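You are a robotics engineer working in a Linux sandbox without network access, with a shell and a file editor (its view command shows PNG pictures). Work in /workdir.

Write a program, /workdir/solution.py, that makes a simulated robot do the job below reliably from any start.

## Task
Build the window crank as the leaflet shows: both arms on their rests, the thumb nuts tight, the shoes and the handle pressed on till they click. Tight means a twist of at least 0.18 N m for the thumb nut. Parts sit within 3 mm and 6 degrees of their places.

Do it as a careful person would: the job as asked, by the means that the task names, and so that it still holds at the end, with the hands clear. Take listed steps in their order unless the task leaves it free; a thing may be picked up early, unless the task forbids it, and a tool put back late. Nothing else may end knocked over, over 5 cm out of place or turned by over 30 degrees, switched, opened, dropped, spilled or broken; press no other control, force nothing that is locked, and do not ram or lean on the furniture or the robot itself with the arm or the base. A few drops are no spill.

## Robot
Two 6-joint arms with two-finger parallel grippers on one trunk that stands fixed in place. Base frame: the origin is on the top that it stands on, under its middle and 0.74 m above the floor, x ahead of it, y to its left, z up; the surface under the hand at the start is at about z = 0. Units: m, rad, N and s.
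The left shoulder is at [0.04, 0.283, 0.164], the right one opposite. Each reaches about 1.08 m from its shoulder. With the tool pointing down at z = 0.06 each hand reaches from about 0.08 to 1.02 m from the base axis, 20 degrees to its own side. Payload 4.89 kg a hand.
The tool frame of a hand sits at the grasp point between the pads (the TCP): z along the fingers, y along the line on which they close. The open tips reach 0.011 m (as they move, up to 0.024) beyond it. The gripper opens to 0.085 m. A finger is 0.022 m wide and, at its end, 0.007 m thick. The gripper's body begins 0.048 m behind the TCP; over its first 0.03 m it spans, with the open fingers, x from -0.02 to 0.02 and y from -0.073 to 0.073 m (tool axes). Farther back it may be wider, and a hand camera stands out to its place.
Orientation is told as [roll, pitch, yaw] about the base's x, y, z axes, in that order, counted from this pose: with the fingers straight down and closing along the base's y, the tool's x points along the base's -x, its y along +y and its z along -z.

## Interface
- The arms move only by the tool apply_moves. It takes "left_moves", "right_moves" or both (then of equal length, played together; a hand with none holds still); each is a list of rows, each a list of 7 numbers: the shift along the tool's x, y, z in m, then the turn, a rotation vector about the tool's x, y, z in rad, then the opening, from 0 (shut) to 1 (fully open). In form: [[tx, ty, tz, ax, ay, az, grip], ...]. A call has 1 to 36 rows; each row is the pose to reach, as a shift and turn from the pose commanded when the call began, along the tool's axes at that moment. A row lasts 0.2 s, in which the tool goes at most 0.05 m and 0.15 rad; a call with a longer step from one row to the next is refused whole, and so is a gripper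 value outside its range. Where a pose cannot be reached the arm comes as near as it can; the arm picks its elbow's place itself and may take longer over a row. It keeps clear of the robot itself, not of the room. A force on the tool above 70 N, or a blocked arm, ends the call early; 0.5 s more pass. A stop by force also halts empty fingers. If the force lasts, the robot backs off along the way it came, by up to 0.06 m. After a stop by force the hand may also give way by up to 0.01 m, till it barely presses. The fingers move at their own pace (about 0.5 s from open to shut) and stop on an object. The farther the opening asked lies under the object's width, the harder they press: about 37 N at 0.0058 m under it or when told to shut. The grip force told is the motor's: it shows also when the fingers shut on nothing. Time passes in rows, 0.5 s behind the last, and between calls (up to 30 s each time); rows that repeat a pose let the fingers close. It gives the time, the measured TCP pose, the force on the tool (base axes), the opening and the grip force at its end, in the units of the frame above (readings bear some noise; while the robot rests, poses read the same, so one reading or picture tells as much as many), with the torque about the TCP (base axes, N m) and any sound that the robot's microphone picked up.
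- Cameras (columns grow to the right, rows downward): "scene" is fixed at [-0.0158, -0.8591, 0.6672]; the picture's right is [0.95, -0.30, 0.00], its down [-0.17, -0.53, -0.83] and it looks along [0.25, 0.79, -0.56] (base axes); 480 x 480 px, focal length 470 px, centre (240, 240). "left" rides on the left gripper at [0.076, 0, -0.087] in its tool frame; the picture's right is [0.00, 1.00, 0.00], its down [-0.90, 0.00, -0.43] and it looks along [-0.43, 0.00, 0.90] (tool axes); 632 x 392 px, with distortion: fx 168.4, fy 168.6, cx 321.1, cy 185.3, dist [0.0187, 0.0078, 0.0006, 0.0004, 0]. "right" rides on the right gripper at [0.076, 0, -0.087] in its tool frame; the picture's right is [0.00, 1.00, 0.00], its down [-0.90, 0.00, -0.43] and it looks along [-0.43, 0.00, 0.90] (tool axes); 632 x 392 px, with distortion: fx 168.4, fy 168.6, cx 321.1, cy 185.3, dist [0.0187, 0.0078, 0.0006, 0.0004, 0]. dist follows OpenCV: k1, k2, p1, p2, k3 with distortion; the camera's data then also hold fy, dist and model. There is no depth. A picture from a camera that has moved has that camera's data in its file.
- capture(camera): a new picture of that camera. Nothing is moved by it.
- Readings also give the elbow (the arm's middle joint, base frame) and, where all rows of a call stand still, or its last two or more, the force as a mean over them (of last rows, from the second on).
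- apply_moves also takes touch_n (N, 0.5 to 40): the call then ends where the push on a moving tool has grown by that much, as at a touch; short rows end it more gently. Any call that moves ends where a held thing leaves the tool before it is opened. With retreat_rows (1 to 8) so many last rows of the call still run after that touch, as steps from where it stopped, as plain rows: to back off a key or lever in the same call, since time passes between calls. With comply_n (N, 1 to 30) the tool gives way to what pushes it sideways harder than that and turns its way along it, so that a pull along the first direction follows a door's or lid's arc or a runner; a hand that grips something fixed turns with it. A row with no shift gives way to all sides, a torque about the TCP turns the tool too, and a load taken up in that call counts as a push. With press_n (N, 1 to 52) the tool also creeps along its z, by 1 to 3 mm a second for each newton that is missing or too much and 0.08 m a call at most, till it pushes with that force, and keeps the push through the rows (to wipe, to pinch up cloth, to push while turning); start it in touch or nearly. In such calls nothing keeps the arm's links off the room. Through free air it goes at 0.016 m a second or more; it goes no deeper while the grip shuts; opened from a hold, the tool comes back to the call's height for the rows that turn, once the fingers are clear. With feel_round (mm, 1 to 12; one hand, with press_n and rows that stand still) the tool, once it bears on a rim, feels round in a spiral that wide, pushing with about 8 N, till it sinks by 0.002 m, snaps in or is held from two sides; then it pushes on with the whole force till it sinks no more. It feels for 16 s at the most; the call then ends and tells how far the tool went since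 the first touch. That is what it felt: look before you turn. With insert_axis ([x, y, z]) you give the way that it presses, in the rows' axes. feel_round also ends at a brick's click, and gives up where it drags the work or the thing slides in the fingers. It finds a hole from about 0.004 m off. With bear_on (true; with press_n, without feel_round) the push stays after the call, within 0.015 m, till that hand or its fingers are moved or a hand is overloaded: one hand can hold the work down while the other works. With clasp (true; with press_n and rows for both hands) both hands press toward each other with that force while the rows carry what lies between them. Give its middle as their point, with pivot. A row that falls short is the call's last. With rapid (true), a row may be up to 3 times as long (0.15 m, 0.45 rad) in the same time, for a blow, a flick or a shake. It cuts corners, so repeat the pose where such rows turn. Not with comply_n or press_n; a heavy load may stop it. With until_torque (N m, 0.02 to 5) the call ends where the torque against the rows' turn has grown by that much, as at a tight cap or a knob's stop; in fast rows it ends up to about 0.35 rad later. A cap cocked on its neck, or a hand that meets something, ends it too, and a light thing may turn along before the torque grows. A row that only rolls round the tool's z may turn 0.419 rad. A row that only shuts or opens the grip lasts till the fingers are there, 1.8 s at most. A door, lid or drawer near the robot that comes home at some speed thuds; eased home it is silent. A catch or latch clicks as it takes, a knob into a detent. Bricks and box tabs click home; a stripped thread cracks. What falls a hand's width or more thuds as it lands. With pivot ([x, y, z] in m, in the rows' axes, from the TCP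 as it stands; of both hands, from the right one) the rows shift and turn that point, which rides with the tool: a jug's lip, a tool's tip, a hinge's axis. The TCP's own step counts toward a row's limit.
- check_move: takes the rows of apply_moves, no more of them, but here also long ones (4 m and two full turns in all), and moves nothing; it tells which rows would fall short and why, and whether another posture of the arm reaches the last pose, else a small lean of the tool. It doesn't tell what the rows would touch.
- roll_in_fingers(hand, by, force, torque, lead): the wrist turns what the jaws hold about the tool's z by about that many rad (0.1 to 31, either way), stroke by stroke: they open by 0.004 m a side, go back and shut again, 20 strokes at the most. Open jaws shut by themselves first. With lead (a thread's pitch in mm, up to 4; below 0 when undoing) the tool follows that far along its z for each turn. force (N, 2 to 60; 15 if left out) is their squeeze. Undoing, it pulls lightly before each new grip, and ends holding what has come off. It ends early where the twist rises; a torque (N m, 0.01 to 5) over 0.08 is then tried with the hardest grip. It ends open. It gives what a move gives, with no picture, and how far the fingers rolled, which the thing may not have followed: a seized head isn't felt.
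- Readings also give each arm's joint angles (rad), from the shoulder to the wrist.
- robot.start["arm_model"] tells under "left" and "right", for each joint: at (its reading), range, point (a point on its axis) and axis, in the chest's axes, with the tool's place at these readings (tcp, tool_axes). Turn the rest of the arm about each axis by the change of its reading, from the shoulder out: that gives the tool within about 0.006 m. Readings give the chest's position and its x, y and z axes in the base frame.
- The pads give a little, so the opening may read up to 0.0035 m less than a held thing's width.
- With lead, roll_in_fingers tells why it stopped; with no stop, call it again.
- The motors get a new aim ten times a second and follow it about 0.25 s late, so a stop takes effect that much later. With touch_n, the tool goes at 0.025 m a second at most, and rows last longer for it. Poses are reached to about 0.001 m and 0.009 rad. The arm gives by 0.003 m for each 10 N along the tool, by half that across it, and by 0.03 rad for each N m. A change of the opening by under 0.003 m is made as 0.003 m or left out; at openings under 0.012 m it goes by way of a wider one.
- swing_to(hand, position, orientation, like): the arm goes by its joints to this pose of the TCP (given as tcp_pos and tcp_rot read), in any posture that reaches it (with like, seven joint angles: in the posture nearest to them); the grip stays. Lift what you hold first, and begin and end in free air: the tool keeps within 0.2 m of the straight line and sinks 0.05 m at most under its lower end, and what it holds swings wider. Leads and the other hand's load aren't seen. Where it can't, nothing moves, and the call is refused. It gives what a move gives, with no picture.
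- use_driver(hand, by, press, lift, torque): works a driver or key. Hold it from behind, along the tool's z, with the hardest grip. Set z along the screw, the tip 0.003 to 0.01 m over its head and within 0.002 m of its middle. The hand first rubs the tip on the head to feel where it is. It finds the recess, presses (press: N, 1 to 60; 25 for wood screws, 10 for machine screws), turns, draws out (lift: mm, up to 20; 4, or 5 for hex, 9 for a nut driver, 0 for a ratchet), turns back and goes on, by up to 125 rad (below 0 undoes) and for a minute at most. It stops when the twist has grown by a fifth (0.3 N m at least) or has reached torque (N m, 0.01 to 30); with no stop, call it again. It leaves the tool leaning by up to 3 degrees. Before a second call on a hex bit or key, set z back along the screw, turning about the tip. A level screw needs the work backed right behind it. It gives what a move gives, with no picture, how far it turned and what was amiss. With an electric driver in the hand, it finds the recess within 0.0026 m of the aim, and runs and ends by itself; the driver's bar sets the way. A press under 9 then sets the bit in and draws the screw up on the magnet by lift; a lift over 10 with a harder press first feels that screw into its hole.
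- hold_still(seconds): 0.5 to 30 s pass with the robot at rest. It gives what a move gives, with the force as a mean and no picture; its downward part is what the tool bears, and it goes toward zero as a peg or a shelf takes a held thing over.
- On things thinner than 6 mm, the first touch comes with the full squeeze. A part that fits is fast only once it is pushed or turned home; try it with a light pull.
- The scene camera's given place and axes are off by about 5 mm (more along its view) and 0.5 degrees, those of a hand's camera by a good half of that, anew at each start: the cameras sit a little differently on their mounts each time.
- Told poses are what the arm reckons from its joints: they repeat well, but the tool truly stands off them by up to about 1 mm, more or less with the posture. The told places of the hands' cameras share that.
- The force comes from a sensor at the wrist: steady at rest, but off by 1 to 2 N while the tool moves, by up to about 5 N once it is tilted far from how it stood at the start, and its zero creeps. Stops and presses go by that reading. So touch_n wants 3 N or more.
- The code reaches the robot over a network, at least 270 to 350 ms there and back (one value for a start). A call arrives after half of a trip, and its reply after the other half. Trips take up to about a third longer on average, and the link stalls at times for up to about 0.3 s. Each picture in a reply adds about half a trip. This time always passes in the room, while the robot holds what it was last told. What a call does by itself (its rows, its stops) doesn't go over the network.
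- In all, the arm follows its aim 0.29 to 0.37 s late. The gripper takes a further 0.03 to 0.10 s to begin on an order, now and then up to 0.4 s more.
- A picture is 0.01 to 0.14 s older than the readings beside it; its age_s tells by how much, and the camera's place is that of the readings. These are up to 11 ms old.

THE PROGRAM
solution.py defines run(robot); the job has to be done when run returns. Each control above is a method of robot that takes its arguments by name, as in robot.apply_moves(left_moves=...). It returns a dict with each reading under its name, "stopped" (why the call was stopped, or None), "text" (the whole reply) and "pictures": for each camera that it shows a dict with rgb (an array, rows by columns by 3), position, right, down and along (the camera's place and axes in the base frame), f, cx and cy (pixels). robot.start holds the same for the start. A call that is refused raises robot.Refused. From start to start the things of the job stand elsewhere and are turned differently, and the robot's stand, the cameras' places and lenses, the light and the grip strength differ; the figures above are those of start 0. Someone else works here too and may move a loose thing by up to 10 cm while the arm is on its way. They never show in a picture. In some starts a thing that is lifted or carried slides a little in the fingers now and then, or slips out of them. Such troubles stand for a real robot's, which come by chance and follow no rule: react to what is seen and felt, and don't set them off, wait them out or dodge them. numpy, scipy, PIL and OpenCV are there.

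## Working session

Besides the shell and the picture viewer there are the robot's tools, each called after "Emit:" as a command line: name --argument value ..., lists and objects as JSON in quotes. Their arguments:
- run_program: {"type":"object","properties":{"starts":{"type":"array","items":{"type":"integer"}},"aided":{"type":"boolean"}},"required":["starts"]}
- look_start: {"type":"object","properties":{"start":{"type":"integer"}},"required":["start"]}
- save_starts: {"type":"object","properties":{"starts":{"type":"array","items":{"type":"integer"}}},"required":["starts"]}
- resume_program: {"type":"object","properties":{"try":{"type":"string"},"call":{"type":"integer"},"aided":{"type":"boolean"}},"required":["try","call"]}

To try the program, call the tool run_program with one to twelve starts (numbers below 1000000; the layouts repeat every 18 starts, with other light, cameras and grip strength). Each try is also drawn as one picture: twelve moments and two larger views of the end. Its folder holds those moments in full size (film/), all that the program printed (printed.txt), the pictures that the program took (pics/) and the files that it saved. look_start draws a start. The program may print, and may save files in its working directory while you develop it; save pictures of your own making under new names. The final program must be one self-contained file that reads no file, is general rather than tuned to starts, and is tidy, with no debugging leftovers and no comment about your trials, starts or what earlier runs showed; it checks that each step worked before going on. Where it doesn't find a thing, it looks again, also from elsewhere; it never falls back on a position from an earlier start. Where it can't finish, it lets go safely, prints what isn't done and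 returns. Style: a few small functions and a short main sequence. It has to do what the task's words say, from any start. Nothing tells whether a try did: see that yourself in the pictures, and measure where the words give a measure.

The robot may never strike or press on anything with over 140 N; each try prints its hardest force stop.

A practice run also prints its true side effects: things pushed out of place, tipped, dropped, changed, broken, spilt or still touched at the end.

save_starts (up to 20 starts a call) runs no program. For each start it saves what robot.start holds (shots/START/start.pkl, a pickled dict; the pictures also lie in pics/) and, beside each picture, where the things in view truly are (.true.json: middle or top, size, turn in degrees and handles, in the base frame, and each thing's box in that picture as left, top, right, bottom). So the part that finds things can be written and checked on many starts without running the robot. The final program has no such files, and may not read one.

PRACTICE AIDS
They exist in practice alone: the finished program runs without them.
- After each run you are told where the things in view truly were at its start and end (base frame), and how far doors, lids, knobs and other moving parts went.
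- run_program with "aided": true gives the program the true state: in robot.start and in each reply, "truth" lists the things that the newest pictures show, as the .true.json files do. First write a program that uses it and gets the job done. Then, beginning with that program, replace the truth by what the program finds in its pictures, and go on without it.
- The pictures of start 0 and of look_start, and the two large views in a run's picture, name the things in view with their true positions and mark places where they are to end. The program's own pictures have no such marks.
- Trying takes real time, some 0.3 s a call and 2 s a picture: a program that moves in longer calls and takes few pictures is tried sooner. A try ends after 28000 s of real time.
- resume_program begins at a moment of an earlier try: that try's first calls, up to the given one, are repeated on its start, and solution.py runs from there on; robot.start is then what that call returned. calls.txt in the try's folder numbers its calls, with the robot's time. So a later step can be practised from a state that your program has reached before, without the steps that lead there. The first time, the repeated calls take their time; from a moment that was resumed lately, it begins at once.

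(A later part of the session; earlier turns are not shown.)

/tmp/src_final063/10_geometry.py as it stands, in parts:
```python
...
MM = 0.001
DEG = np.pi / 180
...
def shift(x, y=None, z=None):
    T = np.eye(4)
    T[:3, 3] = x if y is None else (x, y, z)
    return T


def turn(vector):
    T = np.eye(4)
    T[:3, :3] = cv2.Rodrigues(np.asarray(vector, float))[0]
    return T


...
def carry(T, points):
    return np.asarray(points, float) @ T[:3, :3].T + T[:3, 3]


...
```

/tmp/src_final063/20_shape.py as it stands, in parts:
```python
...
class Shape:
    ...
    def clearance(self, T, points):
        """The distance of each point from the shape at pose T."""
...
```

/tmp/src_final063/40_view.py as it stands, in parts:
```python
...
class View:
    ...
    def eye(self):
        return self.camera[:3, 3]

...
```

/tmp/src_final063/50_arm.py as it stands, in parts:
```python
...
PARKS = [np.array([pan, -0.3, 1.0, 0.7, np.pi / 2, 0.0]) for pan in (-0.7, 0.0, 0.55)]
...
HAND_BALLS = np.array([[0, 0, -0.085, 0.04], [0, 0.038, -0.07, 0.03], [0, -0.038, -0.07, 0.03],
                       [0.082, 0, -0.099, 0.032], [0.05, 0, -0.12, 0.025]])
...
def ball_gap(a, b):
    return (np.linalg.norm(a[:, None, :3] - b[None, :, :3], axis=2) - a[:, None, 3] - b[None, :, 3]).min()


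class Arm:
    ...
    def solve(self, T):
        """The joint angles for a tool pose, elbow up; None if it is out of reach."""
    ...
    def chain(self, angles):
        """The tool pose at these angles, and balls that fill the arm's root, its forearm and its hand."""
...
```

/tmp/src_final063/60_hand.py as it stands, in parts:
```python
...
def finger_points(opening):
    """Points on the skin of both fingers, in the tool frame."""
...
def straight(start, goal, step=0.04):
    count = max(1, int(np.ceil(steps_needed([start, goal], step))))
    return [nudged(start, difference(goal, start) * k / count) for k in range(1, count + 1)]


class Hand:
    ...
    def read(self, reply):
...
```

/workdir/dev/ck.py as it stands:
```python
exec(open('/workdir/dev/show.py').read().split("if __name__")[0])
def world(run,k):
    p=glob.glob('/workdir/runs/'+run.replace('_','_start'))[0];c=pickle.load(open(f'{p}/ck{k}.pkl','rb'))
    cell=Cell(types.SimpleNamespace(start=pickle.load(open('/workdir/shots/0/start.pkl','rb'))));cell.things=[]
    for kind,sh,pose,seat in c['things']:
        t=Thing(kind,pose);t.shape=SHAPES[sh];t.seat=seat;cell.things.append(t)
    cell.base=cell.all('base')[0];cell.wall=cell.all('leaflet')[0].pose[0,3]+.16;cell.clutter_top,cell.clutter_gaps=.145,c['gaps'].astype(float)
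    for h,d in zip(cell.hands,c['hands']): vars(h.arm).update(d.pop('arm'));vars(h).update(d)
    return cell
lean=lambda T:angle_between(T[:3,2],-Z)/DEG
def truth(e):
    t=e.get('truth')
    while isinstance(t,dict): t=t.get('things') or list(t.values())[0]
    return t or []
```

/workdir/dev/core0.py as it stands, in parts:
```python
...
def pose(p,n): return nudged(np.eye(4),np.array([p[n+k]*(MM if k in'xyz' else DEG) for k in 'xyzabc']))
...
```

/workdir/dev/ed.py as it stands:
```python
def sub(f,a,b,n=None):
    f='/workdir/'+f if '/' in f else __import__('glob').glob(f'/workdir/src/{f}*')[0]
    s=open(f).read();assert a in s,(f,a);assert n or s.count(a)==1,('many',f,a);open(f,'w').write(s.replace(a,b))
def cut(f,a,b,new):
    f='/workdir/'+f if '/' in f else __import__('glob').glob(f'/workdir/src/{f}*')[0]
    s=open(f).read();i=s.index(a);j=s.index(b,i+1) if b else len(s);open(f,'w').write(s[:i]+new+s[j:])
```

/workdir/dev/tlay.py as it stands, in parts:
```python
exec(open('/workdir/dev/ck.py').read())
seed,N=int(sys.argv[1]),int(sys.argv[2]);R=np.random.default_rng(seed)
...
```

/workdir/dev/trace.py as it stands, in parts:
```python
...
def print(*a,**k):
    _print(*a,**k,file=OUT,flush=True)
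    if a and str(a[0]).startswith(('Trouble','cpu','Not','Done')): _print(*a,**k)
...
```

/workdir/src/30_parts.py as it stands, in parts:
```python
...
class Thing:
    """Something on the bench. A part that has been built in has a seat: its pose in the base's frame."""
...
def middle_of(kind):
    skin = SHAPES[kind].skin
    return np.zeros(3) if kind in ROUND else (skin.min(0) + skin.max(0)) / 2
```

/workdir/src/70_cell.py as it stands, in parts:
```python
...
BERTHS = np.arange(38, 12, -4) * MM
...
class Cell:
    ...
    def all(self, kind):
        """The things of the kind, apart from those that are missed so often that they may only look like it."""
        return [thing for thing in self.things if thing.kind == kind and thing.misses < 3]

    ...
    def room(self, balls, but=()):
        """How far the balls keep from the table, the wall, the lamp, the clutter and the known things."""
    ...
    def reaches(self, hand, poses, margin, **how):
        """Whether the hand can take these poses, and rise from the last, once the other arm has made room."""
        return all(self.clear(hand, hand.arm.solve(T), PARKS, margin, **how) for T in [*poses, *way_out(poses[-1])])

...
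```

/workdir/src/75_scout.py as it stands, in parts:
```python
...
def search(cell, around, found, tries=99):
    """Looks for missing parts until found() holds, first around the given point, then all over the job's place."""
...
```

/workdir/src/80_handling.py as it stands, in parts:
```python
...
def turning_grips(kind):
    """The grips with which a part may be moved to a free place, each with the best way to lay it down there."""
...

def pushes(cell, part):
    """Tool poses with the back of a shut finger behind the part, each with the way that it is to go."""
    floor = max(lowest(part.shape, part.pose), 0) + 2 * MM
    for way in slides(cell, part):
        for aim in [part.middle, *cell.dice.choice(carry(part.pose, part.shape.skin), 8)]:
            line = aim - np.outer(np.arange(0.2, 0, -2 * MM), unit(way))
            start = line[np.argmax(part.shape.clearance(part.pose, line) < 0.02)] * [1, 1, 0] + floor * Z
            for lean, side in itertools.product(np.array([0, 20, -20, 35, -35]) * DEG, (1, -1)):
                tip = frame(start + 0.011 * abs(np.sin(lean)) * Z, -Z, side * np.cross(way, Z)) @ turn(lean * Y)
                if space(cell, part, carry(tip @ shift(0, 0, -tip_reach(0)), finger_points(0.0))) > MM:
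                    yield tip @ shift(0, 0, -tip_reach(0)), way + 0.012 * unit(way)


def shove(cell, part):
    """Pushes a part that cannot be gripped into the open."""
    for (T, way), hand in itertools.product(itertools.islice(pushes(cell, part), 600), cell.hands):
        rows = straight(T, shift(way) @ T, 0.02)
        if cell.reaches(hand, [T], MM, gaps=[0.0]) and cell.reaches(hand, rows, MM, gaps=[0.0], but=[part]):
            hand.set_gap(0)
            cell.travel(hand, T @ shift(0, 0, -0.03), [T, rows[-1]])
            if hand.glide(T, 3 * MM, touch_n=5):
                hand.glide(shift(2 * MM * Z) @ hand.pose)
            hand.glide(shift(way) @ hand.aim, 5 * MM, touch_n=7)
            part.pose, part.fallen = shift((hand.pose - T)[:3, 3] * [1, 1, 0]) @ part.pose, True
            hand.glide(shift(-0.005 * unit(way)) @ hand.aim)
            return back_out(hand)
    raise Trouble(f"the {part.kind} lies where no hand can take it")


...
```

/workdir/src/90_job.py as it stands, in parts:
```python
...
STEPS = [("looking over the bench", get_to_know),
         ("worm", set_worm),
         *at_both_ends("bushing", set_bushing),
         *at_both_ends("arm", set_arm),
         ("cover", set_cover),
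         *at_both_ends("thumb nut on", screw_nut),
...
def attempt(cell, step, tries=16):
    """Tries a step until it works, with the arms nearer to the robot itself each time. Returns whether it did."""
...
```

```bash
cd /workdir; cat > /tmp/t4.py <<'E'
exec(open('/workdir/dev/ck.py').read())
import time
cell=world('066_201',12)
P=np.array([.132,.384,.009])
part=Thing('shoe',np.eye(4));part.pose=shift(P)@turn(-14*DEG*Z)@turn(90*DEG*Y)@shift(-middle_of('shoe'));cell.things.append(part)
foot=cell.all('foot')[0]
print('part-foot',foot.shape.clearance(foot.pose,carry(part.pose,part.shape.skin)).min()*1e3)
root=cell.hands[0].arm.chain(PARKS[0])[1]
def fgap(T,g): return ball_gap(root[:5],np.pad(carry(T,finger_points(g)),((0,0),(0,1))))*1e3
rows=[]
for g in turning_grips('shoe'):
    T=part.pose@g.tool
    if abs(T[2,1])<.42 and T[2,2]<-.3 and carry(T,finger_points(g.width))[:,2].min()>MM:
        f=carry(T,finger_points(g.width+4*MM))
        rows.append((fgap(T,g.width+4*MM),lean(T),foot.shape.clearance(foot.pose,f).min()*1e3,g.cost,[h.arm.solve(T) is not None for h in cell.hands],cell.room(np.c_[carry(T,HAND_BALLS[:,:3]),HAND_BALLS[:,3]])*1e3))
for r in sorted(rows,key=lambda r:-r[0])[:12]: print(np.round(r[:4],1),r[4],round(r[5]))
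import inspect as I
src=open('/workdir/src/80_handling.py').read();src=src[src.index('def pushes'):src.index('def shove')]
exec(src.replace('[0, 20, -20, 35, -35]','[50,-50,60,-60]'))
PP=list(itertools.islice(pushes(cell,part),1200));print(len(PP))
for cell.berth in BERTHS:
    n=0;first=None
    for (T,way),hand in itertools.product(PP,cell.hands):
        rows=straight(T,shift(way)@T,.02)
        if cell.reaches(hand,[T],MM,gaps=[0.0]) and cell.reaches(hand,rows,MM,gaps=[0.0],but=[part]):
            n+=1;first=first or (hand.side,lean(T),way*1e3)
    print(cell.berth*1e3,n,first)
E
./py /tmp/t4.py; cat runs/0[4-6]*/trace.txt | grep objection | python3 -c "
import sys,re
v=[]
for l in sys.stdin:
    m=re.search(r'\[(.*?)\] berth(\d+) own (\S+)/(\S+) other (\S+)/(\S+) mast (\S+)',l)
    if m:
        z=float(m[1].split()[2]);a=[int(x) for x in m.groups()[2:]]
        if z<45 and min(a[1],a[3])<min(a[0],a[2],a[4]+22): v.append(min(a[1],a[3]))
print(sorted(v))"
```

```text
part-foot 0.0
[10.4 30.   0.   4.4] [True, True] 50
[10.4 30.   0.   4.4] [True, True] 33
[ 7.7 45.   0.   4.9] [True, True] 39
[ 7.7 45.   0.   4.9] [True, True] 0
[ 7.  15.   0.   5.1] [False, True] 46
[ 7.  15.   0.   5.1] [False, True] 46
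[ 7. 45.  0.  3.] [True, True] 38
[ 7. 45.  0.  3.] [True, True] -2
[ 6.5 60.   0.   3.7] [True, True] 20
[ 6.5 60.   0.   3.7] [True, True] -28
[ 6.4 30.   0.   4. ] [True, True] 49
[ 6.4 30.   0.   4. ] [True, True] 35
274
38.0 0 None
34.0 0 None
30.0 0 None
26.000000000000004 0 None
22.0 0 None
18.000000000000004 40 ('left', np.float64(59.99999999999999), array([-50.5, -99.9,   0. ]))
14.0 162 ('right', np.float64(50.0), array([-50.5, -99.9,   0. ]))
[17, 17, 17, 18, 18, 36, 36, 36, 36]
```

```bash
cd /workdir; python3 - <<'E'
exec(open('dev/ed.py').read())
sub('80','np.array([0, 20, -20, 35, -35]) * DEG','np.array([0, 20, -20, 35, -35, 58, -58]) * DEG')
sub('80','pushes(cell, part), 600)','pushes(cell, part), 900)')
E
cat > dev/xfoot.py <<'E'
def experiment(cell):
    global BERTHS
    BERTHS=np.array([20,18,18,16,16,16])*MM
    _print(attempt(cell,STEPS[11][1],5))
E
./mk /workdir/runs/066_start201/ck11.pkl 11 dev/xfoot.py; awk 'length>120' src/*.py
```

```text
    BERTHS=np.array([20,18,18,16,16,16])*MM
    _print(attempt(cell,STEPS[11][1],5))
```

Emit:
resume_program --try "runs/066_start201" --call 338 --aided true

```text
start 201: the program ran to its end; ended at 2112 s after 373 calls; force stops 0; side effects: none; picture: runs/069_start201/film.png
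truly, at the start (base frame, m): crank operator base middle [0.315, 0.111, 0.056], turned -122.0 degrees; bushing middle [0.324, 0.529, 0.006], turned 74.0 degrees; gear arm middle [0.366, 0.461, 0.028], turned 179.0 degrees; bushing middle [0.259, 0.418, 0.015], turned -108.0 degrees; gear arm middle [0.365, 0.371, 0.028], turned 179.0 degrees; worm shaft middle [0.405, -0.135, 0.025], turned -90.0 degrees; gear cover middle [0.305, -0.185, 0.018], turned -90.0 degrees; slide shoe middle [0.203, 0.528, 0.007], turned -123.0 degrees; thumb nut middle [0.272, -0.269, 0.018], turned 2.0 degrees; slide shoe middle [0.159, 0.332, 0.009], turned 88.0 degrees; thumb nut middle [0.424, -0.273, 0.018], turned -157.0 degrees; crank handle middle [0.219, -0.186, 0.019], turned -21.0 degrees; leaflet middle [0.593, 0.119, 0.133], turned -89.0 degrees; faucet body middle [0.4, 0.79, 0.071], turned -90.0 degrees; worm parts board middle [0.33, -0.185, 0.013], turned -90.0 degrees
truly, at the end (base frame, m): crank operator base middle [0.315, 0.109, 0.056], turned -122.0 degrees; gear arm middle [0.268, 0.034, 0.085], turned -121.0 degrees; gear arm middle [0.362, 0.184, 0.085], turned 58.0 degrees; worm shaft middle [0.303, 0.117, 0.08], turned -123.0 degrees; gear cover middle [0.315, 0.109, 0.092], turned 58.0 degrees; slide shoe middle [0.203, 0.528, 0.007], turned -123.0 degrees; thumb nut middle [0.331, 0.136, 0.109], turned 10.0 degrees; slide shoe middle [0.125, 0.378, 0.009], turned 60.0 degrees; thumb nut middle [0.298, 0.082, 0.109], turned -135.0 degrees; crank handle middle [0.219, -0.186, 0.019], turned -21.0 degrees
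Trouble: the shoe lies where no hand can take it
Trouble: there is no clear way for the left hand
Trouble: the shoe lies where no hand can take it
Trouble: there is no clear way for the left hand
Trouble: there is no clear way for the right hand
False
cpu 339 calls 711
```

```bash
cd /workdir; cut -c1-170 runs/069_start201/trace.txt | grep -v -E "plan shoe|hunt shoe|inspect" | head -48
```

```text
== step 11 at call 338
  #341 objection r 19/20 [156.8 343.   76.7] berth20 own 281/524 other 36/28 mast 60 pan0.55
  #355 objection r 6/25 [217.3 349.1 343. ] berth20 own 276/380 other 45/126 mast 32 pan0.55
  #362 objection r 19/19 [151.1 348.6  74.6] berth20 own 285/496 other 50/24 mast 73 pan0.55
  #366 objection r 42/42 [171.8 384.4  74.6] berth20 own 275/391 other 61/28 mast 61 pan0.55
  #369 objection r 44/44 [171.8 384.4  74.6] berth20 own 275/391 other 61/28 mast 61 pan0.00
 #383 HUNT shoe True b[-137.2 -300.9    9.8] 19s ERR[ 0.3 -0.8 -0. ] t90/100
  #389 CLEARS_UP False at [131.6 384.2   8.9]
  #399 shoved 5s to b[ -25.2 -290.7    9.7]
  #400 objection l 13/17 [130.4 273.4 205.5] berth20 own 67/29 other 400/472 mast 221 pan-0.70
  #401 objection l 29/31 [122.3 268.6 221.1] berth20 own 60/27 other 401/466 mast 211 pan-0.70
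  #404 objection l 13/17 [130.4 273.4 205.5] berth20 own 67/29 other 425/452 mast 221 pan-0.00
  #409 objection l 22/24 [ 84.3 281.  228.1] berth20 own 70/19 other 413/425 mast 198 pan-0.00
  #418 objection l 6/9 [149.2 344.1 111.3] berth20 own 31/18 other 399/520 mast 228 pan-0.70
  #419 objection l 6/8 [149.2 344.1  72.6] berth20 own 36/26 other 404/523 mast 224 pan-0.70
  #422 objection l 6/9 [149.2 344.1 111.3] berth20 own 31/18 other 417/483 mast 228 pan0.00
  #423 objection l 6/8 [149.2 344.1  72.6] berth20 own 36/26 other 408/486 mast 224 pan0.00
  #426 objection l 6/9 [149.2 344.1 111.3] berth20 own 31/18 other 453/516 mast 228 pan0.55
  #427 objection l 6/8 [149.2 344.1  72.6] berth20 own 36/26 other 459/519 mast 224 pan0.55
  #430 objection l 19/21 [169.8 380.   92. ] berth20 own 27/22 other 359/570 mast 120 pan0.55
  #433 objection l 19/21 [169.8 380.   92. ] berth20 own 27/22 other 328/547 mast 120 pan-0.70
  #436 objection l 19/21 [169.8 380.   92. ] berth20 own 27/22 other 359/526 mast 120 pan0.00
 #447 HUNT shoe True b[-130.5 -301.1    9. ] 18s ERR[ 0.7 -0.4 -0.8] t86/101
  #448 objection l 8/11 [159.6 351.9 109.2] berth20 own 35/26 other 435/483 mast 197 pan0.00
  #456 CLEARS_UP False at [127.9 378.5   8.2]
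Trouble: the shoe lies where no hand can take it
  #471 objection r 6/17 [109.6 309.1 367.5] berth18 own 278/482 other 40/69 mast 145 pan0.55
  #475 objection r 14/16 [140.2 367.5 119.4] berth18 own 278/472 other 20/19 mast 51 pan0.55
  #476 objection r 9/11 [140.2 367.5  84.1] berth18 own 279/480 other 19/20 mast 46 pan0.55
 #489 HUNT shoe True b[-130.7 -301.7   11.6] 19s ERR[ 0.8 -0.4  1.5] t86/16
  #490 objection r 12/13 [143.2 373.  104.1] berth18 own 276/450 other 18/20 mast 42 pan0.55
  #500 CLEARS_UP False at [127.9 378.6  10.7]
  #505 objection l 24/24 [115.6 289.   25.8] berth18 own 42/50 other 357/501 mast 185 pan-0.70
  #508 objection l 24/24 [115.6 289.   25.8] berth18 own 42/50 other 417/470 mast 185 pan0.00
  #511 objection l 24/24 [115.6 289.   25.8] berth18 own 42/50 other 346/506 mast 185 pan0.55
Trouble: there is no clear way for the left hand
 #541 HUNT shoe True b[-129.3 -300.7   10.6] 19s ERR[ 1.  -1.7  0.6] t86/110
  #547 CLEARS_UP False at [128.2 377.2   9.5]
  #554 shoved 5s to b[ -38.2 -284.4   10.6]
 #573 HUNT shoe True b[-129.5 -303.5    8.9] 18s ERR[-1.4 -0.  -1.2] t86/94
  #579 CLEARS_UP False at [125.9 378.9   7.8]
Trouble: the shoe lies where no hand can take it
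  #601 objection r 13/16 [139.  341.4 209.5] berth16 own 275/446 other 43/15 mast 46 pan0.55
 #608 HUNT shoe True b[-129.4 -300.6   10.9] 20s ERR[ 1.3 -1.7  0.7] t86/108
  #615 CLEARS_UP False at [128.5 377.2   9.7]
  #625 shoved 5s to b[ -40.5 -276.1   11. ]
  #636 objection l 8/12 [158.7 350.4 131. ] berth16 own 37/16 other 431/511 mast 203 pan-0.70
  #640 objection l 2/14 [158.7 350.8 108.8] berth16 own 35/26 other 434/512 mast 198 pan-0.70
```

```bash
cd /workdir; cat src/*.py > solution.py; python3 -m py_compile solution.py && wc -l solution.py; awk 'length>120' solution.py | wc -l; grep -n -i -E "pickle|open\(|debug|truth|start [0-9]|TODO|print\(" solution.py; diff <(cat /tmp/src_final063/*.py) solution.py
```

```text
2190 solution.py
0
2170:            print(f"Trouble: {trouble}")
2188:            print("Not done:", ", ".join(name for name, _ in STEPS[done:]))
306a307
>         self.misses = 0  # grips in a row that have failed on it
1037c1038,1039
<         return [thing for thing in self.things if thing.kind == kind]
---
>         """The things of the kind, apart from those that are missed so often that they may only look like it."""
>         return [thing for thing in self.things if thing.kind == kind and thing.misses < 3]
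1219a1222
> STRAY_LIKENESS = collections.defaultdict(lambda: 1.25, worm=1.1, shoe=0.95)
1397c1400
<                 notice(cell, [cell.look_at(spot, 0.28, facing=facing)])
---
>                 notice(cell, [cell.look_at(spot + cell.dice.normal(0, [0.02, 0.02, 0]), 0.28, facing=facing)])
1436c1439
<     for reach, radius, least in ((0.22, 0.16, 0.9), (close_reach(part), 0.05, 1.25)):
---
>     for reach, radius, least in ((0.22, 0.16, 0.9), (close_reach(part), 0.05, STRAY_LIKENESS[part.kind])):
1459a1463,1484
> def clears_up(cell, part):
>     """Looks at the part from beyond the clutter that it lies against. If that hides none of the table, it is only a
>     flat surface of another colour, and is struck off the map there. Returns whether it was."""
>     far, gaps = np.linalg.norm(GROUND - part.middle, axis=2), cell.clutter_gaps
>     clutter, rim = GROUND[(far < 0.045) & (gaps == 0)], GROUND[(far < 0.06) & (np.abs(gaps - 0.014) < 0.005)]
>     if not len(clutter):
>         return False
>     facing = unit(rim.mean(0) - clutter.mean(0)) - Z
>     view = cell.look_at(part.middle, 0.3, facing=facing)
>     maps, seen = top_view(view, rim[None], [part])
>     flat = angle_between(part.middle - view.eye, facing) < 20 * DEG and (maps["table"] > 0.5).sum() > 0.7 * seen.sum()
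>     if flat:
>         cell.clutter_gaps = np.maximum(gaps, 0.05 - far)
>     return flat
> 
> 
> def hiding_place(cell):
>     """A place to hunt for a part that shows nowhere plainly: by chance on the work, or somewhere around it."""
>     along, x, y = cell.dice.uniform((-0.15, 0.15, -0.45), (0.15, 0.45, 0.45))
>     return cell.dice.choice([cell.base.pose @ shift(along, 0, 0), shift(x, cell.base.pose[1, 3] + y, 0)])
> 
> 
1463c1488
<     for _ in range(5):
---
>     for _ in range(7):
1469c1494
<                 cell.things.append(Thing(kind, cell.base.pose @ shift(cell.dice.uniform(-0.15, 0.15), 0, 0)))
---
>                 cell.things.append(Thing(kind, hiding_place(cell)))
1476,1477c1501,1505
<         cell.things.remove(part)
<         near = part.middle
---
>         if part.fallen:
>             cell.things.remove(part)
>         part.fallen, near = True, part.middle
>     for thing in cell.things:
>         thing.misses = 0
1620a1649
>     part.misses += 1
1636c1665
<     hand.load, hand.source, part.width = part, part.pose, grip.width
---
>     hand.load, hand.source, part.width, part.misses = part, part.pose, grip.width, 0
1727c1756
<             for lean, side in itertools.product(np.array([0, 20, -20, 35, -35]) * DEG, (1, -1)):
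---
>             for lean, side in itertools.product(np.array([0, 20, -20, 35, -35, 58, -58]) * DEG, (1, -1)):
1735c1764
<     for (T, way), hand in itertools.product(itertools.islice(pushes(cell, part), 600), cell.hands):
---
>     for (T, way), hand in itertools.product(itertools.islice(pushes(cell, part), 900), cell.hands):
1760c1789,1790
<     shove(cell, part)
---
>     if not clears_up(cell, part):
>         shove(cell, part)
2064c2094
<     worm, hanging = cell.all("worm")[0], frame([0, -0.052, 0.08], X, -Z)
---
>     worm, hanging = built(cell, "worm"), frame([0, -0.052, 0.08], X, -Z)
2125c2155
< def attempt(cell, step, tries=10):
---
> def attempt(cell, step, tries=16):
```

Emit:
run_program --starts '[208,209,210,211,212,213,214,215,216,217,218,219]'

```text
start 208: the program ran to its end; ended at 1774 s after 733 calls; force stops 0; side effects: none; picture: runs/070_start208/film.png
truly, at the start (base frame, m): crank operator base middle [0.371, -0.082, 0.056], turned -91.0 degrees; bushing middle [0.19, 0.123, 0.011], turned -180.0 degrees; gear arm middle [0.371, 0.266, 0.028], turned -180.0 degrees; bushing middle [0.167, 0.312, 0.011], turned -112.0 degrees; gear arm middle [0.371, 0.176, 0.028], turned -180.0 degrees; worm shaft middle [0.405, -0.335, 0.025], turned -90.0 degrees; gear cover middle [0.305, -0.385, 0.018], turned -90.0 degrees; slide shoe middle [0.271, 0.329, 0.007], turned 134.0 degrees; thumb nut middle [0.237, -0.491, 0.009], turned 44.0 degrees; slide shoe middle [0.259, 0.229, 0.016], turned -151.0 degrees; thumb nut middle [0.376, -0.491, 0.009], turned -116.0 degrees; crank handle middle [0.219, -0.386, 0.019], turned -20.0 degrees; leaflet middle [0.594, -0.088, 0.133], turned -91.0 degrees; gear parts board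 middle [0.328, 0.22, 0.011], turned -90.0 degrees; worm parts board middle [0.33, -0.385, 0.013], turned -90.0 degrees
truly, at the end (base frame, m): crank operator base middle [0.371, -0.083, 0.056], turned -91.0 degrees; gear arm middle [0.37, -0.171, 0.085], turned -91.0 degrees; gear arm middle [0.373, 0.005, 0.085], turned 89.0 degrees; worm shaft middle [0.357, -0.083, 0.08], turned -91.0 degrees; gear cover middle [0.372, -0.083, 0.092], turned -91.0 degrees; slide shoe middle [0.368, -0.24, 0.089], turned 75.0 degrees; thumb nut middle [0.371, -0.115, 0.109], turned 83.0 degrees; slide shoe middle [0.374, 0.073, 0.089], turned -113.0 degrees; thumb nut middle [0.372, -0.052, 0.109], turned -16.0 degrees; crank handle middle [0.297, -0.084, 0.053], turned -91.0 degrees

start 209: the program ran to its end; ended at 1703 s after 668 calls; force stops 0; side effects: none; picture: runs/070_start209/film.png
truly, at the start (base frame, m): crank operator base middle [0.386, -0.065, 0.056], turned -87.0 degrees; bushing middle [0.247, 0.181, 0.015], turned 57.0 degrees; gear arm middle [0.373, 0.27, 0.028], turned -180.0 degrees; bushing middle [0.263, 0.333, 0.006], turned -40.0 degrees; gear arm middle [0.373, 0.18, 0.028], turned -180.0 degrees; worm shaft middle [0.402, -0.346, 0.025], turned -91.0 degrees; gear cover middle [0.324, -0.441, 0.018], turned -118.0 degrees; slide shoe middle [0.188, 0.174, 0.016], turned 110.0 degrees; thumb nut middle [0.22, -0.315, 0.018], turned -89.0 degrees; slide shoe middle [0.171, 0.272, 0.007], turned 140.0 degrees; thumb nut middle [0.33, -0.295, 0.012], turned -36.0 degrees; crank handle middle [0.215, -0.392, 0.019], turned -21.0 degrees; leaflet middle [0.59, -0.08, 0.133], turned -90.0 degrees; gear parts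 board middle [0.33, 0.225, 0.011], turned -90.0 degrees; worm parts board middle [0.326, -0.394, 0.013], turned -91.0 degrees
truly, at the end (base frame, m): crank operator base middle [0.384, -0.065, 0.056], turned -87.0 degrees; gear arm middle [0.389, -0.153, 0.085], turned -87.0 degrees; gear arm middle [0.38, 0.023, 0.085], turned 93.0 degrees; worm shaft middle [0.37, -0.066, 0.08], turned -87.0 degrees; gear cover middle [0.385, -0.065, 0.092], turned 93.0 degrees; slide shoe middle [0.376, 0.091, 0.089], turned 128.0 degrees; thumb nut middle [0.386, -0.097, 0.109], turned -102.0 degrees; slide shoe middle [0.393, -0.221, 0.089], turned -37.0 degrees; thumb nut middle [0.383, -0.034, 0.109], turned 98.0 degrees; crank handle middle [0.31, -0.072, 0.053], turned -87.0 degrees
Trouble: the fingers did not close on the cover
Trouble: the nut slipped out of the fingers
Trouble: the nut slipped out of the fingers

start 210: the program ran to its end; ended at 1885 s after 748 calls; force stops 0; side effects: none; picture: runs/070_start210/film.png
truly, at the start (base frame, m): crank operator base middle [0.417, 0.03, 0.056], turned -89.0 degrees; bushing middle [0.291, 0.39, 0.015], turned -110.0 degrees; gear arm middle [0.423, 0.421, 0.028], turned -170.0 degrees; bushing middle [0.17, 0.3, 0.006], turned 70.0 degrees; gear arm middle [0.439, 0.332, 0.028], turned -170.0 degrees; worm shaft middle [0.405, -0.235, 0.025], turned -90.0 degrees; gear cover middle [0.312, -0.321, 0.018], turned 93.0 degrees; slide shoe middle [0.304, 0.222, 0.007], turned 30.0 degrees; thumb nut middle [0.441, -0.175, 0.013], turned 90.0 degrees; slide shoe middle [0.263, 0.342, 0.016], turned -65.0 degrees; thumb nut middle [0.486, -0.392, 0.009], turned -152.0 degrees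; crank handle middle [0.219, -0.286, 0.019], turned -20.0 degrees; leaflet middle [0.593, 0.019, 0.133], turned -89.0 degrees; gear parts board middle [0.388, 0.369, 0.011], turned -80.0 degrees; faucet body middle [0.4, 0.69, 0.071], turned -90.0 degrees
truly, at the end (base frame, m): crank operator base middle [0.416, 0.03, 0.056], turned -89.0 degrees; gear arm middle [0.419, -0.059, 0.085], turned -89.0 degrees; gear arm middle [0.415, 0.118, 0.085], turned 91.0 degrees; worm shaft middle [0.402, 0.029, 0.08], turned -55.0 degrees; gear cover middle [0.417, 0.03, 0.092], turned 92.0 degrees; slide shoe middle [0.414, 0.186, 0.089], turned -1.0 degrees; thumb nut middle [0.416, 0.061, 0.109], turned 56.0 degrees; slide shoe middle [0.42, -0.127, 0.089], turned -143.0 degrees; thumb nut middle [0.417, -0.002, 0.109], turned -115.0 degrees; crank handle middle [0.342, 0.028, 0.053], turned -89.0 degrees
Trouble: the cover slipped out of the fingers
Trouble: the nut is no longer where it was
Trouble: the nut slipped out of the fingers

start 211: the program ran to its end; ended at 1519 s after 598 calls; force stops 0; side effects: none; picture: runs/070_start211/film.png
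truly, at the start (base frame, m): crank operator base middle [0.297, -0.338, 0.056], turned -93.0 degrees; bushing middle [0.442, -0.062, 0.006], turned 48.0 degrees; gear arm middle [0.323, 0.02, 0.028], turned -180.0 degrees; bushing middle [0.383, -0.128, 0.006], turned -69.0 degrees; gear arm middle [0.323, -0.07, 0.028], turned -180.0 degrees; worm shaft middle [0.343, -0.597, 0.025], turned -94.0 degrees; gear cover middle [0.126, -0.737, 0.009], turned -15.0 degrees; slide shoe middle [0.121, -0.107, 0.007], turned -20.0 degrees; thumb nut middle [0.371, -0.739, 0.018], turned 6.0 degrees; slide shoe middle [0.134, 0.078, 0.009], turned 15.0 degrees; thumb nut middle [0.395, -0.641, 0.018], turned -144.0 degrees; crank handle middle [0.154, -0.636, 0.019], turned -25.0 degrees; gear parts board middle [0.28, -0.025, 0.011], turned -90.0 degrees; leaflet middle [0.541, -0.338, 0.133], turned -89.0 degrees; worm parts board middle [0.265, -0.642, 0.013], turned -94.0 degrees
truly, at the end (base frame, m): crank operator base middle [0.299, -0.338, 0.056], turned -94.0 degrees; gear arm middle [0.293, -0.426, 0.085], turned -93.0 degrees; gear arm middle [0.304, -0.251, 0.085], turned 86.0 degrees; worm shaft middle [0.283, -0.337, 0.08], turned -75.0 degrees; gear cover middle [0.299, -0.338, 0.092], turned -94.0 degrees; slide shoe middle [0.308, -0.183, 0.089], turned 126.0 degrees; thumb nut middle [0.297, -0.37, 0.109], turned -10.0 degrees; slide shoe middle [0.289, -0.495, 0.089], turned -82.0 degrees; thumb nut middle [0.301, -0.307, 0.109], turned -84.0 degrees; crank handle middle [0.224, -0.334, 0.053], turned -94.0 degrees

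start 212: the program ran to its end; ended at 1750 s after 671 calls; force stops 0; side effects: none; picture: runs/070_start212/film.png
truly, at the start (base frame, m): crank operator base middle [0.396, 0.03, 0.056], turned -81.0 degrees; bushing middle [0.337, 0.432, 0.006], turned 129.0 degrees; gear arm middle [0.373, 0.37, 0.028], turned -180.0 degrees; gear arm middle [0.373, 0.28, 0.028], turned -180.0 degrees; worm shaft middle [0.405, -0.235, 0.025], turned -90.0 degrees; gear cover middle [0.419, -0.381, 0.015], turned 86.0 degrees; thumb nut middle [0.328, -0.371, 0.018], turned 114.0 degrees; thumb nut middle [0.266, -0.384, 0.011], turned 0.0 degrees; crank handle middle [0.219, -0.285, 0.019], turned -21.0 degrees; leaflet middle [0.59, 0.018, 0.133], turned -89.0 degrees; gear parts board middle [0.33, 0.325, 0.011], turned -90.0 degrees; worm parts board middle [0.33, -0.285, 0.013], turned -90.0 degrees
truly, at the end (base frame, m): crank operator base middle [0.395, 0.03, 0.056], turned -81.0 degrees; gear arm middle [0.41, -0.057, 0.085], turned -80.0 degrees; gear arm middle [0.382, 0.117, 0.085], turned 99.0 degrees; worm shaft middle [0.381, 0.027, 0.08], turned -79.0 degrees; gear cover middle [0.395, 0.03, 0.092], turned -81.0 degrees; slide shoe middle [0.422, -0.125, 0.089], turned 121.0 degrees; thumb nut middle [0.39, 0.061, 0.109], turned 114.0 degrees; slide shoe middle [0.372, 0.184, 0.089], turned 157.0 degrees; thumb nut middle [0.401, -0.001, 0.109], turned 103.0 degrees; crank handle middle [0.322, 0.021, 0.053], turned -81.0 degrees

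start 213: the program ran to its end; ended at 1872 s after 687 calls; force stops 0; side effects: none; picture: runs/070_start213/film.png
truly, at the start (base frame, m): crank operator base middle [0.322, -0.071, 0.056], turned -75.0 degrees; bushing middle [0.216, 0.332, 0.006], turned 49.0 degrees; gear arm middle [0.323, 0.27, 0.028], turned -180.0 degrees; gear arm middle [0.323, 0.18, 0.028], turned -180.0 degrees; worm shaft middle [0.355, -0.335, 0.025], turned -90.0 degrees; gear cover middle [0.257, -0.331, 0.018], turned -96.0 degrees; slide shoe middle [0.219, 0.18, 0.016], turned 32.0 degrees; thumb nut middle [0.44, -0.365, 0.009], turned 37.0 degrees; slide shoe middle [0.125, 0.174, 0.011], turned 79.0 degrees; thumb nut middle [0.257, -0.417, 0.018], turned -180.0 degrees; crank handle middle [0.169, -0.386, 0.019], turned -19.0 degrees; leaflet middle [0.54, -0.08, 0.133], turned -90.0 degrees; gear parts board middle [0.28, 0.225, 0.011], turned -90.0 degrees; worm parts board middle [0.28, -0.385, 0.013], turned -90.0 degrees
truly, at the end (base frame, m): crank operator base middle [0.322, -0.071, 0.056], turned -75.0 degrees; gear arm middle [0.344, -0.156, 0.085], turned -76.0 degrees; gear arm middle [0.299, 0.014, 0.085], turned 105.0 degrees; worm shaft middle [0.307, -0.075, 0.08], turned 89.0 degrees; gear cover middle [0.323, -0.072, 0.092], turned -76.0 degrees; slide shoe middle [0.282, 0.081, 0.089], turned 5.0 degrees; thumb nut middle [0.314, -0.041, 0.109], turned 62.0 degrees; slide shoe middle [0.361, -0.222, 0.089], turned -86.0 degrees; thumb nut middle [0.33, -0.102, 0.109], turned 144.0 degrees; crank handle middle [0.249, -0.09, 0.053], turned -75.0 degrees

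start 214: the program ran to its end; ended at 4244 s after 1516 calls; force stops 0; side effects: none; picture: runs/070_start214/film.png
truly, at the start (base frame, m): crank operator base middle [0.364, -0.02, 0.056], turned -93.0 degrees; bushing middle [0.204, 0.164, 0.006], turned -114.0 degrees; gear arm middle [0.373, 0.32, 0.028], turned 180.0 degrees; bushing middle [0.178, 0.361, 0.011], turned 88.0 degrees; gear arm middle [0.373, 0.23, 0.028], turned 180.0 degrees; worm shaft middle [0.386, -0.274, 0.025], turned -87.0 degrees; gear cover middle [0.199, -0.438, 0.013], turned 8.0 degrees; slide shoe middle [0.223, 0.218, 0.016], turned -150.0 degrees; thumb nut middle [0.41, -0.308, 0.018], turned -79.0 degrees; slide shoe middle [0.176, 0.236, 0.007], turned 146.0 degrees; thumb nut middle [0.276, -0.293, 0.018], turned -122.0 degrees; gear parts board middle [0.33, 0.275, 0.011], turned -90.0 degrees; leaflet middle [0.594, -0.015, 0.133], turned -90.0 degrees; worm parts board middle [0.314, -0.329, 0.013], turned -87.0 degrees; faucet body middle [0.4, 0.64, 0.071], turned -90.0 degrees
truly, at the end (base frame, m): crank operator base middle [0.364, -0.02, 0.056], turned -93.0 degrees; bushing middle [0.365, 0.012, 0.072], turned -173.0 degrees; gear arm middle [0.373, 0.32, 0.028], turned 180.0 degrees; bushing middle [0.146, 0.448, 0.006], turned 123.0 degrees; gear arm middle [0.373, 0.23, 0.028], turned 180.0 degrees; worm shaft middle [0.35, -0.019, 0.08], turned -93.0 degrees; gear cover middle [0.199, -0.438, 0.013], turned 8.0 degrees; slide shoe middle [0.223, 0.218, 0.016], turned -150.0 degrees; thumb nut middle [0.41, -0.309, 0.018], turned -79.0 degrees; slide shoe middle [0.176, 0.236, 0.007], turned 146.0 degrees; thumb nut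 middle [0.276, -0.293, 0.018], turned -123.0 degrees; crank handle middle [0.203, -0.336, 0.019], turned -19.0 degrees
Trouble: the right hand was stopped on its way: it fell short
Trouble: the bushing lies where no hand can take it
Trouble: the bushing lies where no hand can take it
Trouble: there is no clear way for the left hand
Trouble: there is no clear way for the left hand
Trouble: there is no clear way for the left hand
Trouble: there is no clear way for the right hand
Trouble: there is no clear way for the left hand
Trouble: there is no clear way for the left hand
Trouble: the bushing lies where no hand can take it
Trouble: there is no clear way for the left hand
Trouble: the bushing lies where no hand can take it
Trouble: the bushing lies where no hand can take it
Trouble: the bushing lies where no hand can take it
Trouble: the bushing lies where no hand can take it
Trouble: the bushing lies where no hand can take it
Not done: second bushing, first arm, second arm, cover, first thumb nut on, second thumb nut on, first thumb nut tight, second thumb nut tight, first shoe, second shoe, handle, last check of the arms

start 215: the program ran to its end; ended at 1854 s after 694 calls; force stops 0; side effects: none; picture: runs/070_start215/film.png
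truly, at the start (base frame, m): crank operator base middle [0.336, 0.015, 0.056], turned -115.0 degrees; bushing middle [0.25, 0.263, 0.015], turned 1.0 degrees; gear arm middle [0.338, 0.4, 0.028], turned -169.0 degrees; bushing middle [0.17, 0.307, 0.015], turned -154.0 degrees; gear arm middle [0.356, 0.312, 0.028], turned -169.0 degrees; worm shaft middle [0.389, -0.234, 0.025], turned -91.0 degrees; gear cover middle [0.468, -0.332, 0.015], turned -4.0 degrees; slide shoe middle [0.244, 0.344, 0.016], turned -147.0 degrees; thumb nut middle [0.46, -0.392, 0.009], turned -176.0 degrees; slide shoe middle [0.213, 0.225, 0.007], turned -167.0 degrees; thumb nut middle [0.332, -0.363, 0.018], turned 175.0 degrees; crank handle middle [0.202, -0.282, 0.019], turned -21.0 degrees; leaflet middle [0.581, -0.05, 0.133], turned -89.0 degrees; gear parts board middle [0.304, 0.348, 0.011], turned -79.0 degrees; worm parts board middle [0.313, -0.283, 0.013], turned -91.0 degrees
truly, at the end (base frame, m): crank operator base middle [0.336, 0.013, 0.056], turned -115.0 degrees; gear arm middle [0.298, -0.066, 0.085], turned -115.0 degrees; gear arm middle [0.374, 0.093, 0.085], turned 64.0 degrees; worm shaft middle [0.323, 0.02, 0.08], turned 50.0 degrees; gear cover middle [0.336, 0.013, 0.092], turned 65.0 degrees; slide shoe middle [0.269, -0.128, 0.089], turned -153.0 degrees; thumb nut middle [0.322, -0.015, 0.109], turned -79.0 degrees; slide shoe middle [0.403, 0.155, 0.089], turned 64.0 degrees; thumb nut middle [0.349, 0.042, 0.109], turned 176.0 degrees; crank handle middle [0.268, 0.045, 0.053], turned -115.0 degrees
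Trouble: the arm slipped out of the fingers

start 216: the program ran to its end; ended at 1722 s after 680 calls; force stops 0; side effects: none; picture: runs/070_start216/film.png
truly, at the start (base frame, m): crank operator base middle [0.333, -0.049, 0.056], turned -90.0 degrees; bushing middle [0.281, 0.162, 0.011], turned 177.0 degrees; gear arm middle [0.308, 0.315, 0.028], turned 177.0 degrees; bushing middle [0.318, 0.367, 0.011], turned -97.0 degrees; gear arm middle [0.303, 0.225, 0.028], turned 177.0 degrees; worm shaft middle [0.355, -0.285, 0.025], turned -90.0 degrees; gear cover middle [0.365, -0.437, 0.015], turned 161.0 degrees; slide shoe middle [0.129, 0.294, 0.016], turned 75.0 degrees; thumb nut middle [0.265, -0.441, 0.009], turned 176.0 degrees; slide shoe middle [0.12, 0.19, 0.016], turned 132.0 degrees; thumb nut middle [0.442, -0.339, 0.009], turned -85.0 degrees; leaflet middle [0.535, 0.03, 0.133], turned -89.0 degrees; gear parts board middle [0.262, 0.272, 0.011], turned -93.0 degrees; worm parts board middle [0.28, -0.335, 0.013], turned -90.0 degrees
truly, at the end (base frame, m): crank operator base middle [0.332, -0.048, 0.056], turned -90.0 degrees; gear arm middle [0.332, -0.136, 0.085], turned -91.0 degrees; gear arm middle [0.332, 0.041, 0.085], turned 90.0 degrees; worm shaft middle [0.317, -0.048, 0.08], turned -80.0 degrees; gear cover middle [0.332, -0.049, 0.092], turned -90.0 degrees; slide shoe middle [0.331, -0.204, 0.089], turned -136.0 degrees; thumb nut middle [0.332, -0.08, 0.109], turned -164.0 degrees; slide shoe middle [0.332, 0.109, 0.089], turned 102.0 degrees; thumb nut middle [0.332, -0.017, 0.109], turned -66.0 degrees; crank handle middle [0.257, -0.047, 0.053], turned -90.0 degrees
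Trouble: the bushing is no longer where it was

start 217: the program ran to its end; ended at 1553 s after 621 calls; force stops 0; side effects: none; picture: runs/070_start217/film.png
truly, at the start (base frame, m): crank operator base middle [0.321, 0.015, 0.056], turned -91.0 degrees; gear arm middle [0.356, 0.378, 0.028], turned 176.0 degrees; bushing middle [0.361, 0.429, 0.011], turned 128.0 degrees; gear arm middle [0.35, 0.288, 0.028], turned 176.0 degrees; worm shaft middle [0.405, -0.235, 0.025], turned -90.0 degrees; gear cover middle [0.305, -0.285, 0.018], turned -90.0 degrees; thumb nut middle [0.473, -0.334, 0.018], turned 75.0 degrees; slide shoe middle [0.468, 0.326, 0.007], turned -141.0 degrees; thumb nut middle [0.176, -0.353, 0.01], turned -3.0 degrees; crank handle middle [0.219, -0.286, 0.019], turned -20.0 degrees; leaflet middle [0.59, 0.02, 0.133], turned -90.0 degrees; gear parts board middle [0.31, 0.336, 0.011], turned -94.0 degrees
truly, at the end (base frame, m): crank operator base middle [0.321, 0.014, 0.056], turned -91.0 degrees; gear arm middle [0.319, -0.074, 0.085], turned -92.0 degrees; gear arm middle [0.324, 0.102, 0.085], turned 89.0 degrees; worm shaft middle [0.307, 0.014, 0.08], turned 82.0 degrees; gear cover middle [0.322, 0.014, 0.092], turned -91.0 degrees; slide shoe middle [0.317, -0.142, 0.089], turned 126.0 degrees; thumb nut middle [0.322, 0.045, 0.109], turned 128.0 degrees; slide shoe middle [0.325, 0.171, 0.089], turned -144.0 degrees; thumb nut middle [0.32, -0.018, 0.109], turned -179.0 degrees; crank handle middle [0.247, 0.015, 0.053], turned -91.0 degrees

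start 218: the program ran to its end; ended at 1830 s after 698 calls; force stops 0; side effects: none; picture: runs/070_start218/film.png
truly, at the start (base frame, m): crank operator base middle [0.36, -0.048, 0.056], turned -89.0 degrees; bushing middle [0.265, 0.358, 0.015], turned 108.0 degrees; gear arm middle [0.373, 0.32, 0.028], turned 180.0 degrees; bushing middle [0.189, 0.38, 0.006], turned 99.0 degrees; gear arm middle [0.373, 0.23, 0.028], turned 180.0 degrees; worm shaft middle [0.405, -0.285, 0.025], turned -90.0 degrees; gear cover middle [0.343, -0.44, 0.014], turned 11.0 degrees; slide shoe middle [0.23, 0.306, 0.016], turned -2.0 degrees; thumb nut middle [0.462, -0.232, 0.009], turned -142.0 degrees; slide shoe middle [0.215, 0.193, 0.016], turned 22.0 degrees; thumb nut middle [0.4, -0.345, 0.018], turned 29.0 degrees; leaflet middle [0.59, -0.03, 0.133], turned -90.0 degrees; gear parts board middle [0.33, 0.275, 0.011], turned -90.0 degrees; worm parts board middle [0.33, -0.335, 0.013], turned -90.0 degrees
truly, at the end (base frame, m): crank operator base middle [0.36, -0.049, 0.056], turned -89.0 degrees; gear arm middle [0.362, -0.136, 0.085], turned -89.0 degrees; gear arm middle [0.358, 0.039, 0.085], turned 91.0 degrees; worm shaft middle [0.345, -0.049, 0.08], turned -80.0 degrees; gear cover middle [0.36, -0.049, 0.092], turned -89.0 degrees; slide shoe middle [0.364, -0.204, 0.089], turned -76.0 degrees; thumb nut middle [0.359, -0.017, 0.109], turned 136.0 degrees; slide shoe middle [0.356, 0.107, 0.089], turned 7.0 degrees; thumb nut middle [0.36, -0.08, 0.109], turned -70.0 degrees; crank handle middle [0.285, -0.05, 0.053], turned -89.0 degrees
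Trouble: the cover slipped out of the fingers
Trouble: the cover is no longer where it was

start 219: the program ran to its end; ended at 2035 s after 787 calls; force stops 0; side effects: none; picture: runs/070_start219/film.png
truly, at the start (base frame, m): crank operator base middle [0.315, 0.111, 0.056], turned -122.0 degrees; bushing middle [0.324, 0.529, 0.006], turned 74.0 degrees; gear arm middle [0.366, 0.461, 0.028], turned 179.0 degrees; bushing middle [0.259, 0.418, 0.015], turned -108.0 degrees; gear arm middle [0.365, 0.371, 0.028], turned 179.0 degrees; worm shaft middle [0.405, -0.135, 0.025], turned -90.0 degrees; gear cover middle [0.305, -0.185, 0.018], turned -90.0 degrees; slide shoe middle [0.203, 0.528, 0.007], turned -123.0 degrees; thumb nut middle [0.272, -0.269, 0.018], turned 2.0 degrees; slide shoe middle [0.159, 0.332, 0.009], turned 88.0 degrees; thumb nut middle [0.424, -0.273, 0.018], turned -157.0 degrees; crank handle middle [0.219, -0.186, 0.019], turned -21.0 degrees; leaflet middle [0.593, 0.119, 0.133], turned -89.0 degrees; faucet body middle [0.4, 0.79, 0.071], turned -90.0 degrees; worm parts board middle [0.33, -0.185, 0.013], turned -90.0 degrees
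truly, at the end (base frame, m): crank operator base middle [0.319, 0.108, 0.056], turned -123.0 degrees; gear arm middle [0.271, 0.035, 0.085], turned -123.0 degrees; gear arm middle [0.367, 0.182, 0.085], turned 57.0 degrees; worm shaft middle [0.307, 0.116, 0.08], turned -101.0 degrees; gear cover middle [0.319, 0.108, 0.092], turned -123.0 degrees; slide shoe middle [0.234, -0.023, 0.089], turned -54.0 degrees; thumb nut middle [0.336, 0.134, 0.109], turned 53.0 degrees; thumb nut middle [0.302, 0.082, 0.109], turned 174.0 degrees; crank handle middle [0.256, 0.149, 0.053], turned -123.0 degrees
Trouble: the arm slipped out of the fingers
Trouble: the arm slipped out of the fingers
```

```bash
cd /workdir; cat /tmp/mont.py; ls runs/070_start219/pics/*.png | tail -8; ls runs/070_start214/pics/*.png | wc -l; cat runs/070_start214/printed.txt | head -30; grep -n -i "short\|stopped" runs/070_start214/calls.txt | head -20; head -5 runs/070_start214/calls.txt | cut -c1-300
```

```text
import sys
from PIL import Image, ImageDraw
run=sys.argv[1]; names=sys.argv[2:]
import glob
ims=[]
for n in names:
    f=glob.glob(f'/workdir/runs/{run}/pics/{int(n):03d}_*.png')[0]
    im=Image.open(f).convert('RGB'); d=ImageDraw.Draw(im); d.text((4,4),f.split('/')[-1],fill=(255,255,0)); ims.append(im)
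c=2 if len(ims)<=6 else 3
W,H=632,392
m=Image.new('RGB',(W*c,H*((len(ims)+c-1)//c)))
for i,im in enumerate(ims): m.paste(im,(W*(i%c),H*(i//c)))
m.save('/tmp/a.png')
runs/070_start219/pics/802_left.png
runs/070_start219/pics/806_left.png
runs/070_start219/pics/810_left.png
runs/070_start219/pics/814_left.png
runs/070_start219/pics/833_left.png
runs/070_start219/pics/836_left.png
runs/070_start219/pics/839_left.png
runs/070_start219/pics/842_left.png
270
Trouble: the right hand was stopped on its way: it fell short
Trouble: the bushing lies where no hand can take it
Trouble: the bushing lies where no hand can take it
Trouble: there is no clear way for the left hand
Trouble: there is no clear way for the left hand
Trouble: there is no clear way for the left hand
Trouble: there is no clear way for the right hand
Trouble: there is no clear way for the left hand
Trouble: there is no clear way for the left hand
Trouble: the bushing lies where no hand can take it
Trouble: there is no clear way for the left hand
Trouble: the bushing lies where no hand can take it
Trouble: the bushing lies where no hand can take it
Trouble: the bushing lies where no hand can take it
Trouble: the bushing lies where no hand can take it
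Trouble: the bushing lies where no hand can take it
Not done: second bushing, first arm, second arm, cover, first thumb nut on, second thumb nut on, first thumb nut tight, second thumb nut tight, first shoe, second shoe, handle, last check of the arms
1 1.4 s apply_moves
2 2.5 s apply_moves
3 4.0 s apply_moves
4 5.2 s apply_moves
5 5.5 s check_move
```

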